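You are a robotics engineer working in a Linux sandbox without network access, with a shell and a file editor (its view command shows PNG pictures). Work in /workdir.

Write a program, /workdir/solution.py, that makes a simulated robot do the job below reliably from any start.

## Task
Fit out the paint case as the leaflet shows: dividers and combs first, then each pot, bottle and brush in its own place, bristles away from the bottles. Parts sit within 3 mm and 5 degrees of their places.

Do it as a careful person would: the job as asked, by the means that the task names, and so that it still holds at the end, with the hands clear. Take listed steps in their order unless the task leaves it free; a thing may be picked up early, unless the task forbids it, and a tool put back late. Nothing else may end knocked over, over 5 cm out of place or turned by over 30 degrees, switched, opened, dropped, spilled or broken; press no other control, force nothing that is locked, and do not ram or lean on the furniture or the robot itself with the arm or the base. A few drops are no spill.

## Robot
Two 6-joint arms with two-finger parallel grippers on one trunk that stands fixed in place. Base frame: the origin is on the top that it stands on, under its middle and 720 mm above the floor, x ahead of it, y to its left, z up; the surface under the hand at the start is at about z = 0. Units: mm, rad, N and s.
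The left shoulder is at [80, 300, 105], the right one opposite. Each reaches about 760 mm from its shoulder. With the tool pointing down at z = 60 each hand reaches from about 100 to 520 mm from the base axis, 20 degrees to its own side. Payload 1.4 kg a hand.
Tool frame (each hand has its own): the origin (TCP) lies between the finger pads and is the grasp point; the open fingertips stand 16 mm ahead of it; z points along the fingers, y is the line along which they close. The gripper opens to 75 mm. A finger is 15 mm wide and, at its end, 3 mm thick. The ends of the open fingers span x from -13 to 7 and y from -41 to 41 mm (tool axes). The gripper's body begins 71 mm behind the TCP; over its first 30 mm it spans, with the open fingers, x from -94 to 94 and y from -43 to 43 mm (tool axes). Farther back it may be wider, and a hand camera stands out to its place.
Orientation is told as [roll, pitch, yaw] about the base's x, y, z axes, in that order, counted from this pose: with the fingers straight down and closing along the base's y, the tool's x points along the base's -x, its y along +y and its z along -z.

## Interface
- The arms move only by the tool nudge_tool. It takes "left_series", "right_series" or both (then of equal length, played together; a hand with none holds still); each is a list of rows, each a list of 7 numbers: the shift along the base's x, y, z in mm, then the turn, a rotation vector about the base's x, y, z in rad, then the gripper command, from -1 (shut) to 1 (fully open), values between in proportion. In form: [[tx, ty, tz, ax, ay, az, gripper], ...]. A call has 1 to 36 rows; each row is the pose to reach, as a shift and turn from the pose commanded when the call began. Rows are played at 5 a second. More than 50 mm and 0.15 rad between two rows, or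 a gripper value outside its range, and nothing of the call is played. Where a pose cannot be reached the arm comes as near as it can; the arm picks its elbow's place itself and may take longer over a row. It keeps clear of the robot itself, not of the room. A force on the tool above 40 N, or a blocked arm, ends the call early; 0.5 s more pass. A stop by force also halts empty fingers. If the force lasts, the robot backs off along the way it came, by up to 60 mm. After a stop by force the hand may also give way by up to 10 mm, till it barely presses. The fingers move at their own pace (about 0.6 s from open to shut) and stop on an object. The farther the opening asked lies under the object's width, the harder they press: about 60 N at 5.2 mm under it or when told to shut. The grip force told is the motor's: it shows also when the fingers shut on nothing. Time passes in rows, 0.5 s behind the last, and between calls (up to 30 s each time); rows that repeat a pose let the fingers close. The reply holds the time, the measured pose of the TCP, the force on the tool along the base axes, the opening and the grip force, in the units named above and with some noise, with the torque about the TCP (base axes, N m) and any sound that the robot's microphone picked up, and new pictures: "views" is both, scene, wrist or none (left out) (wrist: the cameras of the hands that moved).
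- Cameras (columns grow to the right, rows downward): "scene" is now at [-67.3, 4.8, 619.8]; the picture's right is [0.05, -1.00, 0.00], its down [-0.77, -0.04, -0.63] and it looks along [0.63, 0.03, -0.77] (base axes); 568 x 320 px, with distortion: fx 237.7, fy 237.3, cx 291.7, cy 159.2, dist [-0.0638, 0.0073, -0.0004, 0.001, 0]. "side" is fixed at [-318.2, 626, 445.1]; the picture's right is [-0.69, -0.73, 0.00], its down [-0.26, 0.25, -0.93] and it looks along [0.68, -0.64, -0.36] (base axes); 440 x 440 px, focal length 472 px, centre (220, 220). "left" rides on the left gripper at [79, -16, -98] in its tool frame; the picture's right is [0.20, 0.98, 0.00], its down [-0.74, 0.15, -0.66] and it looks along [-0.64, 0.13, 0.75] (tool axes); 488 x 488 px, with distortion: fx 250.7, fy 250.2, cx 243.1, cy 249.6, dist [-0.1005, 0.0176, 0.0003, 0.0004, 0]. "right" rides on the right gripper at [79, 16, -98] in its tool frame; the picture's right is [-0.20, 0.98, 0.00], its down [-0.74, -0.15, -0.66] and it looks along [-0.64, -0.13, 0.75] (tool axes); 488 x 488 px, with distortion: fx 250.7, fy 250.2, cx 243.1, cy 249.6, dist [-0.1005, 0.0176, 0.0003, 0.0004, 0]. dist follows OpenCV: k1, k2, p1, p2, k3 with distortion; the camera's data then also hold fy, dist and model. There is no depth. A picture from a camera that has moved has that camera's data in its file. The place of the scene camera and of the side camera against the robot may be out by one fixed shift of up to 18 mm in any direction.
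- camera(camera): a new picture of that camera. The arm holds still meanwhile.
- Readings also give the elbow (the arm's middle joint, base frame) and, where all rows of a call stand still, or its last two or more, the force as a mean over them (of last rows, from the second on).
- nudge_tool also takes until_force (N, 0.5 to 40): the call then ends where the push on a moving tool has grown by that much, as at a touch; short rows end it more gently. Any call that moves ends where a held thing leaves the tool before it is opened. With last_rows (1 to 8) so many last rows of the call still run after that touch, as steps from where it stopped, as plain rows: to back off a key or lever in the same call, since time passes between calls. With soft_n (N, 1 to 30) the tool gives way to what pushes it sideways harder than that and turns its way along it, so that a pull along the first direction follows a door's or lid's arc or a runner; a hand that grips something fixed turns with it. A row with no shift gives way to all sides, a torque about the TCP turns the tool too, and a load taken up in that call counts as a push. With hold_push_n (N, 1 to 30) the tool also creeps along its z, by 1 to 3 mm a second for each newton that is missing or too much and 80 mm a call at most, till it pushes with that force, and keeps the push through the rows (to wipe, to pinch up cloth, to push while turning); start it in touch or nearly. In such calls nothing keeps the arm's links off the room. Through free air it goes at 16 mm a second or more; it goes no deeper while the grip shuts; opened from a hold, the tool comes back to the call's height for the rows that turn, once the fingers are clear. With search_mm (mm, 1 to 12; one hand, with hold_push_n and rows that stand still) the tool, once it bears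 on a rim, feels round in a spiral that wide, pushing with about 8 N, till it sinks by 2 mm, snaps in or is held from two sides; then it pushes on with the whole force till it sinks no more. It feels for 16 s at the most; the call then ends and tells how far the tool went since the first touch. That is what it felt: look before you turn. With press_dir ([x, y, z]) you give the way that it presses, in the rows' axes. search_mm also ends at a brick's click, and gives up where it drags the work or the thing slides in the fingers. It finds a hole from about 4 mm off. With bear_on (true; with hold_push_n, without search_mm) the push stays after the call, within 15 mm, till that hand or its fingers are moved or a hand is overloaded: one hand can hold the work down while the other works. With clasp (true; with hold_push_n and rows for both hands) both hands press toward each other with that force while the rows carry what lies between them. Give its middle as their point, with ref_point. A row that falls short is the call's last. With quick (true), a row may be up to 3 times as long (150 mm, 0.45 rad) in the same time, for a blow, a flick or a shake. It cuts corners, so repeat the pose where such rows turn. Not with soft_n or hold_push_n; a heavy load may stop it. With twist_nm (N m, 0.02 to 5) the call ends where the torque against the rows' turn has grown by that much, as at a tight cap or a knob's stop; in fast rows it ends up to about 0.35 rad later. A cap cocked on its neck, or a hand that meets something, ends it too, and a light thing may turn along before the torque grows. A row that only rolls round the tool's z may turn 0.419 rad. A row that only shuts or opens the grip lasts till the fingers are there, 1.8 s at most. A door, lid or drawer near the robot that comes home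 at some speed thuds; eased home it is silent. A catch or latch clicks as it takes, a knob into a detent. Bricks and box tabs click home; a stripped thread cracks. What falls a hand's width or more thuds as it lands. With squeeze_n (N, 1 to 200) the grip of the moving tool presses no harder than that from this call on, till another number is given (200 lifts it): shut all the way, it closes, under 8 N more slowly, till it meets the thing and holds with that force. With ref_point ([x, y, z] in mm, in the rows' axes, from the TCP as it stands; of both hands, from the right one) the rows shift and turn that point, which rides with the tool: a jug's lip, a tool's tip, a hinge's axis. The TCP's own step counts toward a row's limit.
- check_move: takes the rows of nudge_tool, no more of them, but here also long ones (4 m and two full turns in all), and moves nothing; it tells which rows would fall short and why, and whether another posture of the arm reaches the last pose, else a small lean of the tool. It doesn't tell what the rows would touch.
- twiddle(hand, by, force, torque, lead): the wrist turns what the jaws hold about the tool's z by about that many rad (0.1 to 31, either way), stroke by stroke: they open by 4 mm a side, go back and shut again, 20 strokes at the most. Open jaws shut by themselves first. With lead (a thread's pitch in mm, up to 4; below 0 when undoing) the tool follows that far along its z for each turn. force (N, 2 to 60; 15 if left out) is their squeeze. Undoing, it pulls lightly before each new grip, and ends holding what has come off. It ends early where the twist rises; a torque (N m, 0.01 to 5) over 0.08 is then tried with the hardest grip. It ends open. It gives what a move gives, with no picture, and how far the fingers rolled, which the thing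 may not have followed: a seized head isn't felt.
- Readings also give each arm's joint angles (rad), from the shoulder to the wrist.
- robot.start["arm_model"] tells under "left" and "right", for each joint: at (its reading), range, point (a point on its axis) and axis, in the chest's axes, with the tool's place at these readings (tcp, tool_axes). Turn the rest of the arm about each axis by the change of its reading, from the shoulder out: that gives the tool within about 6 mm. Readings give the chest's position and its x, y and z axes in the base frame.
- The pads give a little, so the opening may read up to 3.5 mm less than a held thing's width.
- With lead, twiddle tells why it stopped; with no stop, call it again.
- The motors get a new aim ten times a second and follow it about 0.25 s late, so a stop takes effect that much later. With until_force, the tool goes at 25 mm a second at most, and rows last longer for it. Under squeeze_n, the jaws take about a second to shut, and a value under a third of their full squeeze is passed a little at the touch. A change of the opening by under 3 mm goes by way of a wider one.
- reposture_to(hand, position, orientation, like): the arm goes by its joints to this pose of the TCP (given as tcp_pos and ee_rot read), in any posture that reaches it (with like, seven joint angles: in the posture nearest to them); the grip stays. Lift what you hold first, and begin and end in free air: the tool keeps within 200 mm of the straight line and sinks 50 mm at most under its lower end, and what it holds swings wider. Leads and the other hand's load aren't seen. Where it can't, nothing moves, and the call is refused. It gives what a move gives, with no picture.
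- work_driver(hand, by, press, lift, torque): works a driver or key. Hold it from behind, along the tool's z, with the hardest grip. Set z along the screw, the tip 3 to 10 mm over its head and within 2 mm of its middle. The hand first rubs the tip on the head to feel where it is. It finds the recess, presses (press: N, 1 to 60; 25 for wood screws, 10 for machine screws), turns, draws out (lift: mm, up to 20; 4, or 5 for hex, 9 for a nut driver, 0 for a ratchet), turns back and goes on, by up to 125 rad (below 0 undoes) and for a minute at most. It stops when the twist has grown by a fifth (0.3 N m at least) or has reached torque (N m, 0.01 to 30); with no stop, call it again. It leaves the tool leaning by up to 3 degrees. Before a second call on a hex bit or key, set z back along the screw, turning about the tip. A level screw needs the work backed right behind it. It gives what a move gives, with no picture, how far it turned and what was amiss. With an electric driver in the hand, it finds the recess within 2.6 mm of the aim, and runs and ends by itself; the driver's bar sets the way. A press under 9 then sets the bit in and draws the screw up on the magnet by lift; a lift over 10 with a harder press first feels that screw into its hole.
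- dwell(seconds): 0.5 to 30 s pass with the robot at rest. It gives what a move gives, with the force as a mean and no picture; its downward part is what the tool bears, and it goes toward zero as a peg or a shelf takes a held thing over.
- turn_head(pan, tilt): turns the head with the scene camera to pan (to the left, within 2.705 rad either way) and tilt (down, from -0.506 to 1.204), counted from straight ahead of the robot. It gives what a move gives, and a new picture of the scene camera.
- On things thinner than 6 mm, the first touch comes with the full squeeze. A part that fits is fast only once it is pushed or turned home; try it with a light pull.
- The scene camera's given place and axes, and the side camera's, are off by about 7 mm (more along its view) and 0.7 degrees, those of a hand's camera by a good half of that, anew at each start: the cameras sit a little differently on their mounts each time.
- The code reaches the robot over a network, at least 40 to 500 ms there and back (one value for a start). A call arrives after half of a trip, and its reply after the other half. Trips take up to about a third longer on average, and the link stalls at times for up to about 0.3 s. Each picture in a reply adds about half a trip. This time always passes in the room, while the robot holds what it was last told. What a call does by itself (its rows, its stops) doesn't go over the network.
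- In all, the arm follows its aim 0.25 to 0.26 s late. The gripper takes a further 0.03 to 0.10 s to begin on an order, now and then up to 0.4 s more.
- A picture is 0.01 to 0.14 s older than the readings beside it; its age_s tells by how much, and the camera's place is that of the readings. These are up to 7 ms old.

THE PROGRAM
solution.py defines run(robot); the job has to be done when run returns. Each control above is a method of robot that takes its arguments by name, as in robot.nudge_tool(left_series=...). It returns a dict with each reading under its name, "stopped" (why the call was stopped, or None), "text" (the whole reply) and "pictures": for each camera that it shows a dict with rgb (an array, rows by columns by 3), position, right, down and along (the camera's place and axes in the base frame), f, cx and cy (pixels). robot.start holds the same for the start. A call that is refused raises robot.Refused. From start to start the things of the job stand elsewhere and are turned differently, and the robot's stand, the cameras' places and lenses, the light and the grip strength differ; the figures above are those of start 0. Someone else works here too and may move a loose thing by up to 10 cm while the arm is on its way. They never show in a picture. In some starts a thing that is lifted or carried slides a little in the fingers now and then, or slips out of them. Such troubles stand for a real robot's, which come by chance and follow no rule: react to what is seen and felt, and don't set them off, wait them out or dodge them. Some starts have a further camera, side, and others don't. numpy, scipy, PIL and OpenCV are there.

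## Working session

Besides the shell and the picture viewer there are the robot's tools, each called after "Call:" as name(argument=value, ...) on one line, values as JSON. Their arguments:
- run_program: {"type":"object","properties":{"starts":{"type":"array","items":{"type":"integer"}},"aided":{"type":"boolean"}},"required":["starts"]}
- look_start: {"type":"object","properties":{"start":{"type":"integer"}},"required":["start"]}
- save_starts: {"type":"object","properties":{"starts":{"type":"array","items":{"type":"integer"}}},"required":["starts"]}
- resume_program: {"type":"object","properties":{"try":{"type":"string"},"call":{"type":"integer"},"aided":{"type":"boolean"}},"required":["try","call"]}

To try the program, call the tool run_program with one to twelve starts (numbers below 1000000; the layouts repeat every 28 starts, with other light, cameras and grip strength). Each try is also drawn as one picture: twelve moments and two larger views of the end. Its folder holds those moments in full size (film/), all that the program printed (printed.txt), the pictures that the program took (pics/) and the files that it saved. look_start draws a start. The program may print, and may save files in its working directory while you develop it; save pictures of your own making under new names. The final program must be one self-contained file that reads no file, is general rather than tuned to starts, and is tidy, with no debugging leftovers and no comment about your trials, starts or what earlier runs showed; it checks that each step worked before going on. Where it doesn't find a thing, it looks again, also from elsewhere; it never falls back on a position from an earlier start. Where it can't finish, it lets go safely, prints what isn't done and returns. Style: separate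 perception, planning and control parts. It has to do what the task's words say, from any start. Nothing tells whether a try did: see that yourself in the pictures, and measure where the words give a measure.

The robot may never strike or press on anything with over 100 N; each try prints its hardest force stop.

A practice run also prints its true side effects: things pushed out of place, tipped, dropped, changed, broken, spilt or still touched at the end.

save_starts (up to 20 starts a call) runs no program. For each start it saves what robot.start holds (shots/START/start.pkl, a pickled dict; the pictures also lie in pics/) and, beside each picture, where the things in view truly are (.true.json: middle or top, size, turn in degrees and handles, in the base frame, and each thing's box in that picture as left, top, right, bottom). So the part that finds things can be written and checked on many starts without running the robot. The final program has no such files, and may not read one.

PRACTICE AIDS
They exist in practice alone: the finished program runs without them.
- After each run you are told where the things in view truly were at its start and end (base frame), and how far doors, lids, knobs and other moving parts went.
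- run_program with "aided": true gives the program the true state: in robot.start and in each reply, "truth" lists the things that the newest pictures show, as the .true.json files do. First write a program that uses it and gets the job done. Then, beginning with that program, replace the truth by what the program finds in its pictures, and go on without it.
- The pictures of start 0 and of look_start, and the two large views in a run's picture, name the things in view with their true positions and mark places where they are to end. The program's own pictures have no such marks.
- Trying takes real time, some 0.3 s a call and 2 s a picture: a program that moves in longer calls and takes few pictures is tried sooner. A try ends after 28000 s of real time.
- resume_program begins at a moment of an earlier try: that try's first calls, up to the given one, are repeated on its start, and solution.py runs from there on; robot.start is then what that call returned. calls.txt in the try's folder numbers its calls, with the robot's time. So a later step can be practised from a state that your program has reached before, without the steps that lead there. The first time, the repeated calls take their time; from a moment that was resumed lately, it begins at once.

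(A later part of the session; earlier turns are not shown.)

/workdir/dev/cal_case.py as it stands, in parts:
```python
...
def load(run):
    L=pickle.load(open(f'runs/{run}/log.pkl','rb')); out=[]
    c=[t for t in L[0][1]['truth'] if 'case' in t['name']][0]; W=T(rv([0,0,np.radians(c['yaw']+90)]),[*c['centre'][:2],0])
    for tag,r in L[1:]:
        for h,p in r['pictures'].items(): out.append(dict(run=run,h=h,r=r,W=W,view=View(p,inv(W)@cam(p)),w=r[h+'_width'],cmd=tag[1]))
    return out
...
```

View /workdir/runs/045_start76/pics/000_scene.png

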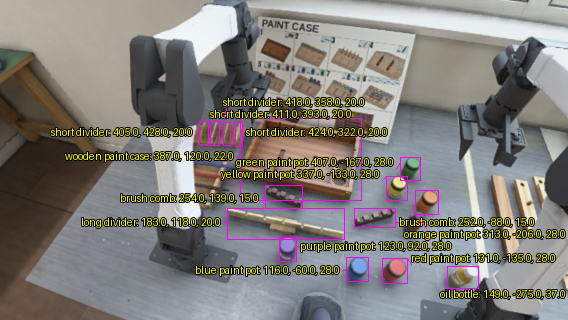

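```bash
cd /workdir && ls runs | grep -E "start(20|48)$"; for r in runs/0*_start20 runs/0*_start48; do echo $r; grep -h "plan oil\|oil bottle" $r/log.txt 2>/dev/null | head -5; done; python - <<'EOF'
import json,glob
for s in (20,):
    for f in glob.glob(f'/workdir/shots/{s}/pics/*.true.json'):
        d=json.load(open(f))
        things=d if isinstance(d,list) else d.get('things',d)
        for t in things:
            if 'oil' in str(t.get('name','')) or 'bottle' in str(t.get('name','')): print(f,t)
EOF
grep -n "oil" runs/044_start76/log.txt | head
```

```text
027_start20
037_start48
040_start20
041_start20
042_start20
runs/027_start20
5 found oil bottle [ 142.69 -260.67   -0.09] 0.90 1.48
106   locate ['oil bottle'] e0.96 c0.53 s1.69 sh1.00 [-6.33 -1.39 -2.02  0.01  0.56 -0.02] 0.7s
106   locate ['oil bottle'] e0.95 c0.52 s1.64 sh1.00 [ -4.06 -15.18  -1.78   0.02   0.45   0.  ] 0.5s
106   locate ['oil bottle'] e0.98 c0.52 s1.68 sh1.00 [ 3.47  8.21 -2.58  0.05  0.39  0.  ] 0.5s
106   locate ['oil bottle'] e0.52 c0.54 s1.17 sh1.00 [10.92 16.71 -2.63 -0.1  -0.07  0.  ] 0.4s
runs/040_start20
5 found oil bottle [ 142.56 -260.7    -0.31] 0.92 1.48
102   locate ['oil bottle'] e0.87 c0.49 s1.65 sh1.00 [-5.72 -1.03 -1.93 -0.2   0.57  0.  ] 0.2s
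102   locate ['oil bottle'] e0.88 c0.50 s1.64 sh1.00 [ 3.89 12.42 -2.55 -0.09  0.5   0.  ] 0.1s
102   locate ['oil bottle'] e0.87 c0.48 s1.62 sh1.00 [-11.44  -6.63  -1.51  -0.25   0.62   0.  ] 0.1s
102   locate ['oil bottle'] e0.89 c0.50 s1.54 sh1.00 [27.74  0.29 -2.75 -0.04  0.49  0.  ] 0.1s
runs/041_start20
5 found oil bottle [ 142.43 -260.63   -0.1 ] 0.91 1.46
96   locate ['oil bottle'] e0.86 c0.74 s1.99 sh1.00 [-3.49  0.25 -0.74  0.07  0.39 -0.  ] 0.2s
96   locate ['oil bottle'] e0.86 c0.72 s1.97 sh1.00 [ 2.36 -1.62 -0.98  0.05  0.38 -0.  ] 0.1s
96   locate ['oil bottle'] e0.85 c0.72 s1.86 sh1.00 [-13.65 -21.57  -1.03   0.06   0.36  -0.  ] 0.1s
96   locate ['oil bottle'] e0.85 c0.73 s1.85 sh1.00 [ 21.76 -17.05  -2.06  -0.03   0.28  -0.  ] 0.1s
runs/042_start20
5 found oil bottle [ 142.68 -260.61   -0.26] 0.91 1.48
98   locate ['oil bottle'] e0.84 c0.68 s1.91 sh1.00 [-3.62 -0.03 -1.06  0.03  0.2  -0.  ] 0.2s
98   locate ['oil bottle'] e0.83 c0.69 s1.83 sh1.00 [21.85 -9.9  -1.81 -0.    0.15 -0.  ] 0.1s
98   locate ['oil bottle'] e0.84 c0.69 s1.93 sh1.00 [-1.69 -2.02 -1.11  0.02  0.23 -0.  ] 0.1s
98   locate ['oil bottle'] e0.83 c0.69 s1.84 sh1.00 [14.15 18.01 -1.36  0.01  0.19 -0.  ] 0.1s
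runs/037_start48
5 found oil bottle [ 162.05 -284.85   -0.16] 0.89 1.44
97   locate ['oil bottle'] none  0.0s
97 made out oil bottle False [ 153.97 -275.86   37.  ] [0. 0. 1.]
110   locate ['oil bottle'] e0.97 c0.75 s2.11 sh1.00 [ 0.61 -2.7  -1.67 -0.02  0.41  0.  ] 0.4s
110   locate ['oil bottle'] e0.98 c0.75 s2.03 sh1.00 [-23.09   5.12  -1.26   0.02   0.43   0.  ] 0.4s
/workdir/shots/20/pics/000_side.true.json {'name': 'oil bottle', 'centre': [149.0, -275.0, 37.0], 'size': [32.0, 32.0, 74.0], 'yaw': -171.0, 'tilt': 0, 'foot_top_z': [0.0, 74.0], 'box': [302, 141, 319, 179]}
/workdir/shots/20/pics/000_scene.true.json {'name': 'oil bottle', 'centre': [149.0, -275.0, 37.0], 'size': [32.0, 32.0, 74.0], 'yaw': -171.0, 'tilt': 0, 'foot_top_z': [0.0, 74.0], 'box': [423, 220, 451, 241]}
/workdir/shots/20/pics/000_right.true.json {'name': 'oil bottle', 'centre': [149.0, -275.0, 37.0], 'size': [32.0, 32.0, 74.0], 'yaw': -171.0, 'tilt': 0, 'foot_top_z': [0.0, 74.0]}
/workdir/shots/20/pics/000_left.true.json {'name': 'oil bottle', 'centre': [149.0, -275.0, 37.0], 'size': [32.0, 32.0, 74.0], 'yaw': -171.0, 'tilt': 0, 'foot_top_z': [0.0, 74.0]}
13:5 found oil bottle [ 141.42 -280.86   -0.49] 0.87 1.33
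98:98   locate ['oil bottle'] e0.93 c0.70 s2.00 sh1.00 [-6.16 -2.26 -1.19 -0.15  0.28 -0.  ] 0.2s
99:98   locate ['oil bottle'] e0.93 c0.70 s2.00 sh1.00 [-0.23 -4.25 -1.29 -0.16  0.27 -0.  ] 0.2s
100:98   locate ['oil bottle'] e0.92 c0.71 s1.92 sh1.00 [23.38  3.84 -1.79 -0.2   0.2   0.  ] 0.1s
101:98   locate ['oil bottle'] e0.93 c0.68 s1.90 sh1.00 [-3.99 23.66 -0.98 -0.16  0.3  -0.  ] 0.2s
102:98   locate ['oil bottle'] e0.94 c0.69 s1.91 sh1.00 [-23.73   3.62  -0.66  -0.13   0.33  -0.  ] 0.1s
423:511 plan oil bottle right 3.48 True 46 [ 0.  0. 50.  0.  0.  0.]
424:515   locate ['oil bottle'] e0.83 c0.29 s1.41 sh1.00 [-0.13 -0.68 -1.11 -0.07  0.26 -0.  ] 0.2s
426:526 plan oil bottle None inf False None None
427:526 TROUBLE oil bottle the oil bottle is out of reach
```

```bash
cd /workdir && grep -h "plan oil\|not admitted\|TROUBLE oil\|!! " runs/037_start48/log.txt runs/027_start20/log.txt runs/042_start20/log.txt runs/041_start20/log.txt | head -30; n=$(grep -n "plan oil" runs/037_start48/log.txt | head -1 | cut -d: -f1); sed -n "$n,$((n+22))p" runs/037_start48/log.txt; sed -n 1,40p dev/body5.py
```

```text
496 plan oil bottle right 3.17 True 46 [ 0.  0. 50.  0.  0.  0.]
501 not admitted [ 0.02 -0.49  2.26  1.43  1.56  0.5 ]
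570 plan oil bottle right 6.03 False 46 [ 0.   0.  50.   0.   0.2  0. ]
317 !! nudge_tool stopped in row 9 (left hand): the held thing left the tool; the commanded pose is now the measured one []
922 plan oil bottle None inf False None
922 TROUBLE oil bottle the oil bottle is out of reach
926 plan oil bottle None inf False None
926 TROUBLE oil bottle the oil bottle is out of reach
931 plan oil bottle None inf False None
931 TROUBLE oil bottle the oil bottle is out of reach
934 plan oil bottle None inf False None
934 TROUBLE oil bottle the oil bottle is out of reach
937 plan oil bottle right 5.92 False [ 0.   0.  50.   0.   0.2  0. ]
943 plan oil bottle right 5.23 False [ 0.   0.  50.   0.   0.2  0. ]
496 plan oil bottle right 3.17 True 46 [ 0.  0. 50.  0.  0.  0.]
500   locate ['case'] none  0.2s
500   locate ['oil bottle'] e0.82 c0.28 s1.36 sh1.00 [-0.52  1.1  -1.69  0.05 -0.02  0.  ] 0.6s
501 not admitted [ 0.02 -0.49  2.26  1.43  1.56  0.5 ]
570 plan oil bottle right 6.03 False 46 [ 0.   0.  50.   0.   0.2  0. ]
573   locate ['case'] none  0.3s
573   locate ['oil bottle'] e0.50 c0.67 s1.40 sh1.00 [ 0.45 -1.79  1.23  0.03 -0.16 -0.  ] 0.6s
575 at grip [ 1.2   0.04 -0.18  0.02 -0.03  0.05]
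576 width 30.50 [ 1.29 -0.4  -0.38  0.1  -0.06  0.26]
582   locate ['oil bottle'] e0.97 c0.53 s1.13 sh0.83 [-2.06 -0.28  1.07 -0.08  1.27  0.  ] 0.5s
582   locate ['case'] e0.82 c0.58 s1.47 sh0.75 [ 2.11  1.38 -0.21  0.03  0.14 -0.05] 2.4s
582 checkpoint lined up oil bottle wall 2090
583   over [-0.55 -0.43  1.64]
584   step 0 [-0.86  1.21  0.77] slack 5 [ 0.06 -0.    0.13]
586   home -0.84 [-0.38  1.34 -0.83  0.17 -0.25  0.27]
591   locate ['case'] e0.84 c0.63 s1.53 sh0.70 [-0.42 -0.39 -0.65 -0.14  0.62  0.01] 2.5s
591   locate ['oil bottle'] e0.99 c0.59 s1.56 sh0.71 [-0.26 -0.71 -1.34 -0.08  0.19 -0.  ] 0.3s
591   measured oil bottle [ 0.31  0.59 -1.34  0.03 -0.2  -0.  ]
591 inspected oil bottle [ 0.31  0.59 -1.34  0.03 -0.2  -0.  ]
591 checkpoint done oil bottle wall 2126
591 plan black brush left 0.51 False 18.80 [-10.     0.     8.     0.     0.     3.14]
600   locate ['brush rack'] e0.74 c0.76 s1.79 sh0.94 [-1.11 -0.41  0.07  0.24 -0.27 -0.22] 0.9s
600   locate ['black brush'] e0.84 c0.26 s1.04 sh0.70 [-0.07 -1.76  0.54  0.01 -0.06  0.11] 0.3s
exec(open('dev/off.py').read())
S=pickle.load(open('dev/body.pkl','rb'))
job=Job(Dummy(pickle.load(open('/workdir/shots/0/start.pkl','rb')))); job.world.case.put(planar(380,0))
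rooms={a.hand:Room(job.world,a,50) for a in job.arms}
V=np.array([rooms[h].from_body(q) for h,q,m in S]); y=np.array([s[2]>0 for s in S])
k=V[:,1]>18; v=V[k,0]; y=y[k]
print([(t,int(y[(v>=t)&(v<t+4)].sum()),int(((v>=t)&(v<t+4)).sum())) for t in range(-8,70,4)], y[v>=70].sum())
```

```bash
cd /workdir && cat > dev/t10.py <<'EOF'
import re,glob,collections
rows=[]
for f in sorted(glob.glob('/workdir/runs/0[34][0-9]_start*/log.txt')):
    if int(f.split('/')[-2][:3])<34: continue
    for l in open(f):
        m=re.match(r"(\d+)\s+locate \[(.*?)\] e([\d.]+) c(-?[\d.]+) s(-?[\d.]+) sh([\d.]+) (\[.*?\])",l)
        if m:
            e,s=float(m[3]),float(m[5])
            old=e>.55 and s>1.1 or e>.67 and s>.8
            new=e>.55 and s>.8 and s+2.5*e>2.475
            if new and not old: rows.append((f.split('/')[-2],m[1],m[2],e,float(m[4]),s,m[7]))
print(collections.Counter(r[2] for r in rows))
for r in rows:
    if r[2]=="'case'" or 'rack' in r[2] or 'stand' in r[2]: print(*r)
print()
for r in rows:
    if not (r[2]=="'case'" or 'rack' in r[2] or 'stand' in r[2]): print(*r)
EOF
python dev/t10.py | head -120
```

```text
Counter({"'case'": 86, "'short divider 1'": 19, "'comb 1'": 17, "'stand'": 12, "'orange pot'": 5, "'oil bottle'": 5, "'black brush'": 4, "'red brush'": 4, "'brush rack'": 3, "'long divider'": 3, "'purple pot'": 3, "'brown bottle'": 2, "'yellow pot'": 1, "'green brush'": 1, "'blue brush'": 1})
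036_start15 456 'brush rack' 0.67 0.76 1.09 [-1.78 -1.31  0.44 -0.24  0.02 -0.34]
039_start55 836 'case' 0.58 0.48 1.05 [ 20.27  -8.13   0.13   0.18   0.28 -12.66]
039_start55 911 'case' 0.58 0.45 1.1 [ 0.9   8.93  0.94 -0.14  0.2  -3.81]
040_start55 197 'stand' 0.57 0.36 1.1 [-7.48 -0.68 -1.85 -0.32  0.03 -0.23]
041_start20 129 'stand' 0.63 0.18 0.93 [ 0.67 -0.3  -3.09 -0.02 -0.05  0.07]
041_start20 159 'stand' 0.57 0.39 1.06 [-0.83 -1.56 -0.41  0.72  0.13  0.17]
041_start20 179 'stand' 0.61 0.3 1.07 [-4.73  2.72 -1.55  0.75 -0.52 -4.28]
041_start20 1203 'stand' 0.62 0.31 1.07 [-5.34  2.96 -1.    0.82 -0.64 -4.05]
041_start22 136 'stand' 0.66 0.22 0.85 [ 3.42 10.58 -1.    0.11 -0.3  -7.48]
042_start14 386 'stand' 0.59 0.36 1.09 [ 0.02 -0.64 -0.09  0.59 -0.44 -0.05]
042_start14 576 'stand' 0.64 0.36 1.07 [ 0.61  0.41  0.37  1.07 -0.1   0.38]
042_start14 865 'stand' 0.64 0.36 1.1 [-4.53 -2.82 -2.54 -0.2  -0.35 -0.74]
042_start14 967 'stand' 0.6 0.27 1.0 [-2.78 -3.26 -3.47 -0.06 -0.52 -0.69]
042_start20 143 'stand' 0.58 0.34 1.06 [ 1.16 -1.14 -1.76  0.57 -0.29 -4.01]
042_start20 151 'stand' 0.57 0.32 1.1 [ 7.86 -4.58 -3.03  0.12  0.2   0.28]
042_start25 203 'brush rack' 0.62 0.85 1.06 [-1.09 -1.43  2.45 -0.25 -0.14  0.88]
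042_start3 215 'brush rack' 0.67 0.8 1.05 [ 0.21 -0.48  2.13  0.04 -0.15  0.96]
044_start81 675 'case' 0.66 0.47 0.98 [-1.82  0.21  0.52 -0.    0.01 -0.01]
044_start81 675 'case' 0.66 0.47 0.96 [-7.25  8.43  0.52 -0.   -0.01 -0.85]
044_start81 702 'case' 0.64 0.46 1.09 [-0.72  1.38 -0.01  0.03  0.05 -0.02]
044_start81 702 'case' 0.64 0.46 1.06 [-1.69  4.18 -0.01  0.03  0.05 -0.67]
044_start81 708 'case' 0.64 0.46 1.08 [-1.61 -0.32 -0.03  0.01 -0.04 -0.2 ]
044_start81 708 'case' 0.65 0.45 1.07 [-2.6   2.56 -0.03  0.02 -0.03 -0.75]
044_start81 716 'case' 0.64 0.44 1.05 [-0.33  1.37 -0.01 -0.    0.08 -0.13]
044_start81 716 'case' 0.64 0.44 1.06 [-1.3   4.17 -0.03  0.01  0.07 -0.72]
044_start81 724 'case' 0.65 0.44 1.04 [-2.5  -2.48  0.38  0.04  0.08 -0.3 ]
044_start81 724 'case' 0.65 0.43 1.04 [4.54 3.25 0.38 0.03 0.08 3.68]
044_start81 730 'case' 0.64 0.44 1.04 [-2.4  -0.43  0.69 -0.    0.02 -0.17]
044_start81 730 'case' 0.63 0.45 1.06 [-3.1   2.32  0.37 -0.2  -0.06 -0.91]
044_start81 736 'case' 0.65 0.46 1.08 [-2.67 -0.1  -0.03  0.07  0.04 -0.28]
044_start81 736 'case' 0.64 0.45 1.07 [-3.63  2.84 -0.03  0.07  0.06 -0.86]
044_start81 742 'case' 0.64 0.44 1.05 [-2.61 -0.38 -0.63 -0.13 -0.06 -0.39]
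044_start81 742 'case' 0.64 0.45 1.05 [-3.87  2.78 -0.32  0.08 -0.01 -0.84]
044_start81 750 'case' 0.63 0.45 1.07 [-0.67  1.82  0.07  0.04  0.14  0.01]
044_start81 750 'case' 0.63 0.44 1.06 [-1.62  4.57  0.08  0.05  0.15 -0.73]
044_start81 762 'case' 0.66 0.43 1.03 [-4.25 -1.17 -0.04  0.06  0.13 -0.61]
044_start81 762 'case' 0.65 0.43 1.03 [ 6.65  4.51 -0.04  0.05  0.12  3.64]
044_start81 769 'case' 0.62 0.44 1.01 [-1.03  1.08  0.61 -0.04  0.11  0.2 ]
044_start81 769 'case' 0.62 0.44 1.03 [-2.    3.85  0.62 -0.04  0.12 -0.64]
044_start81 777 'case' 0.65 0.45 1.06 [-0.57  1.35  0.06  0.04  0.05  0.08]
044_start81 777 'case' 0.64 0.45 1.07 [-1.59  4.12  0.06  0.04  0.05 -0.61]
044_start81 785 'case' 0.66 0.44 1.04 [-2.15 -2.35  0.6  -0.1  -0.02 -0.26]
044_start81 785 'case' 0.66 0.45 1.02 [ 4.9   3.41  0.6  -0.11 -0.02  3.75]
044_start81 791 'case' 0.65 0.46 1.1 [-2.63 -1.06 -0.41 -0.09  0.02 -0.45]
044_start81 791 'case' 0.66 0.46 1.09 [-3.86  2.01 -0.13  0.11  0.05 -0.89]
044_start81 799 'case' 0.63 0.44 1.06 [-1.4   1.5   0.05  0.11  0.12 -0.18]
044_start81 799 'case' 0.63 0.45 1.07 [-2.43  4.29  0.04  0.11  0.13 -0.65]
044_start81 805 'case' 0.65 0.45 1.05 [-3.93 -1.34 -0.27 -0.01  0.04 -0.41]
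044_start81 805 'case' 0.64 0.44 1.06 [-0.95  1.22 -0.27 -0.01  0.06 -0.9 ]
044_start81 811 'case' 0.64 0.44 1.06 [-3.16 -0.67 -0.18  0.1  -0.05 -0.4 ]
044_start81 811 'case' 0.64 0.44 1.05 [ 3.69  1.14 -0.18  0.1  -0.05  3.71]
044_start81 825 'case' 0.63 0.45 1.07 [-0.88  1.72  0.03  0.07  0.08 -0.23]
044_start81 825 'case' 0.63 0.45 1.05 [-1.89  4.54  0.02  0.07  0.08 -0.68]
044_start81 831 'case' 0.64 0.45 1.06 [-2.66 -0.84 -0.44 -0.24 -0.09 -0.62]
044_start81 831 'case' 0.63 0.45 1.04 [-3.95  2.34 -0.09  0.04 -0.06 -0.92]
044_start81 839 'case' 0.63 0.45 1.07 [-0.39  1.12  0.56 -0.06 -0.03  0.16]
044_start81 839 'case' 0.62 0.44 1.03 [-1.43  3.91  0.56 -0.06 -0.03 -0.57]
044_start81 845 'case' 0.63 0.45 1.06 [-2.59 -0.59 -0.26  0.14  0.02 -0.38]
044_start81 845 'case' 0.63 0.45 1.07 [-3.53  2.26 -0.26  0.14  0.02 -0.94]
044_start81 851 'case' 0.65 0.46 1.09 [-4.52 -1.06 -0.1   0.06  0.09 -0.45]
044_start81 851 'case' 0.66 0.45 1.08 [ 6.35  4.68 -0.1   0.06  0.09  3.71]
044_start81 857 'case' 0.65 0.44 1.08 [-3.43 -0.31 -0.47  0.11  0.12 -0.23]
044_start81 857 'case' 0.66 0.43 1.05 [ 7.35  1.55 -0.47  0.1   0.12  3.77]
044_start81 865 'case' 0.64 0.44 1.07 [-1.1   1.98  0.01  0.1   0.09  0.1 ]
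044_start81 865 'case' 0.64 0.46 1.09 [-2.32  0.84  0.    0.1   0.08 -0.64]
044_start81 873 'case' 0.64 0.44 1.05 [-3.94 -1.33 -0.17  0.03  0.07 -0.57]
044_start81 873 'case' 0.64 0.44 1.05 [ 7.03  4.41 -0.18  0.03  0.07  3.69]
044_start81 885 'case' 0.65 0.45 1.06 [-1.63  0.52  0.05  0.06  0.08 -0.06]
044_start81 885 'case' 0.65 0.44 1.07 [-2.61  3.32  0.06  0.06  0.07 -0.83]
044_start81 893 'case' 0.63 0.45 1.07 [-0.68  1.17  0.05  0.06  0.1   0.08]
044_start81 893 'case' 0.63 0.47 1.06 [-1.67  3.89  0.04  0.07  0.1  -0.61]
044_start81 899 'case' 0.65 0.44 1.08 [-3.1   0.24  0.38  0.03 -0.01 -0.35]
044_start81 899 'case' 0.65 0.44 1.06 [ 3.63  2.1   0.36  0.   -0.01  3.77]
044_start81 905 'case' 0.65 0.45 1.08 [ 0.26  2.09 -0.07  0.14  0.04  0.06]
044_start81 905 'case' 0.65 0.45 1.07 [-0.98  0.88 -0.08  0.14  0.03 -0.57]
044_start81 911 'case' 0.64 0.44 1.07 [-2.38 -0.54 -0.25  0.02  0.02 -0.2 ]
044_start81 911 'case' 0.64 0.45 1.06 [-3.44  2.3  -0.22  0.03  0.01 -0.78]
044_start81 919 'case' 0.63 0.45 1.06 [-0.42  2.3   0.16  0.08  0.06 -0.2 ]
044_start81 919 'case' 0.64 0.45 1.07 [-1.65  1.1   0.13  0.09  0.05 -0.68]
044_start81 927 'case' 0.64 0.46 1.07 [-0.2   1.58 -0.14  0.06  0.08  0.06]
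044_start81 927 'case' 0.64 0.46 1.06 [-1.19  4.29 -0.15  0.06  0.08 -0.7 ]
044_start81 935 'case' 0.64 0.45 1.07 [-0.42  1.95  0.14  0.04  0.13 -0.12]
044_start81 935 'case' 0.64 0.46 1.08 [-1.72  0.8   0.14  0.03  0.13 -0.7 ]
044_start81 947 'case' 0.65 0.45 1.08 [-2.48  0.53 -0.1   0.    0.07 -0.18]
044_start81 947 'case' 0.65 0.45 1.07 [-3.47  3.49 -0.11  0.01  0.07 -0.82]
044_start81 955 'case' 0.61 0.45 1.02 [ 0.19  0.99  0.45 -0.08 -0.06  0.12]
044_start81 955 'case' 0.62 0.45 1.04 [-4.73  4.06  0.45 -0.08 -0.04 -0.65]
044_start81 961 'case' 0.63 0.45 1.06 [-2.21 -0.86  0.26  0.08  0.03 -0.36]
044_start81 961 'case' 0.64 0.45 1.04 [-3.1   1.98  0.26  0.08  0.02 -0.98]
044_start81 969 'case' 0.64 0.46 1.09 [-0.44  1.43  0.27  0.    0.08 -0.03]
044_start81 969 'case' 0.64 0.46 1.09 [-1.44  4.26  0.27  0.    0.08 -0.7 ]
044_start81 975 'case' 0.65 0.46 1.08 [-2.07 -0.06 -0.14  0.07  0.04 -0.32]
044_start81 975 'case' 0.66 0.45 1.08 [-2.93  2.81 -0.16  0.13  0.11 -0.74]
044_start81 983 'case' 0.65 0.45 1.08 [-0.15  1.65 -0.04  0.07  0.01  0.1 ]
044_start81 993 'case' 0.63 0.43 0.95 [-0.11  0.1   0.59  0.05 -0.3   0.05]
044_start81 993 'case' 0.63 0.43 0.96 [-5.06 12.11  0.59  0.05 -0.3  -0.56]
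044_start81 996 'case' 0.64 0.46 0.92 [ 0.33 -0.18  0.42  0.12  0.24  0.15]
044_start81 999 'case' 0.63 0.42 0.97 [-0.14  0.16  0.13  0.07 -0.2   0.03]
044_start81 999 'case' 0.62 0.42 0.94 [-5.07 12.17  0.11  0.06 -0.23 -0.57]
044_start81 1271 'case' 0.64 0.42 1.04 [-1.47 -1.36  0.35 -0.05 -0.05 -0.28]
044_start81 1271 'case' 0.64 0.43 1.03 [ 1.5   4.6   0.34 -0.05 -0.05  3.73]

034_start12 919 'comb 1' 0.64 0.43 0.93 [-4.63 -7.39 -5.99 12.64  5.93 -1.62]
034_start12 919 'comb 1' 0.67 0.55 1.09 [-0.15  0.03 -0.29  0.07 -0.06 -0.01]
034_start12 935 'comb 1' 0.64 0.74 1.09 [ 3.4   8.41  1.96 -7.17 13.21  1.49]
034_start12 948 'comb 1' 0.6 0.69 0.98 [  3.36 -12.51   2.35  -0.07   0.01  -1.82]
034_start12 948 'comb 1' 0.58 0.76 1.08 [  1.57 -10.68   1.59  -0.06  -0.03  -4.08]
034_start14 1055 'comb 1' 0.61 0.64 1.06 [ 3.6  -1.62  0.57 -9.75 -5.91 13.38]
034_start14 1115 'comb 1' 0.65 0.55 0.92 [ 8.56 -6.57 -6.06  6.75 -9.33  2.43]
034_start14 1115 'comb 1' 0.66 0.52 0.92 [-0.12 -0.05 -0.43  0.02  0.19  0.03]
034_start14 1115 'comb 1' 0.6 0.26 1.06 [  9.33 -15.71   4.97   0.97  15.44  -6.53]
034_start14 1118 'comb 1' 0.61 0.36 1.03 [-0.97 -0.   -0.96 -0.01 -0.44 -0.01]
034_start14 1118 'comb 1' 0.6 0.55 1.02 [-2.11 15.9  -2.82  9.87  2.6   1.21]
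034_start14 1118 'comb 1' 0.63 0.74 1.07 [-0.01 -0.09 -0.26  0.38  0.33 -0.17]
034_start14 1147 'comb 1' 0.59 0.53 1.09 [ 9.67  0.06 -2.21  0.25 -7.69  0.04]
036_start12 290 'comb 1' 0.66 0.23 0.95 [-2.1   1.1  -3.25  0.12  0.    0.34]
036_start15 629 'orange pot' 0.64 0.49 0.98 [-0.76  3.53  2.76 -6.34 -0.03  0.  ]
036_start15 785 'oil bottle' 0.62 0.66 1.1 [-3.68  0.37 -2.63 -6.14 -0.51 -0.01]
036_start15 791 'oil bottle' 0.63 0.45 0.98 [-0.58 -1.41 -3.24 -3.88  0.03 -0.  ]
```

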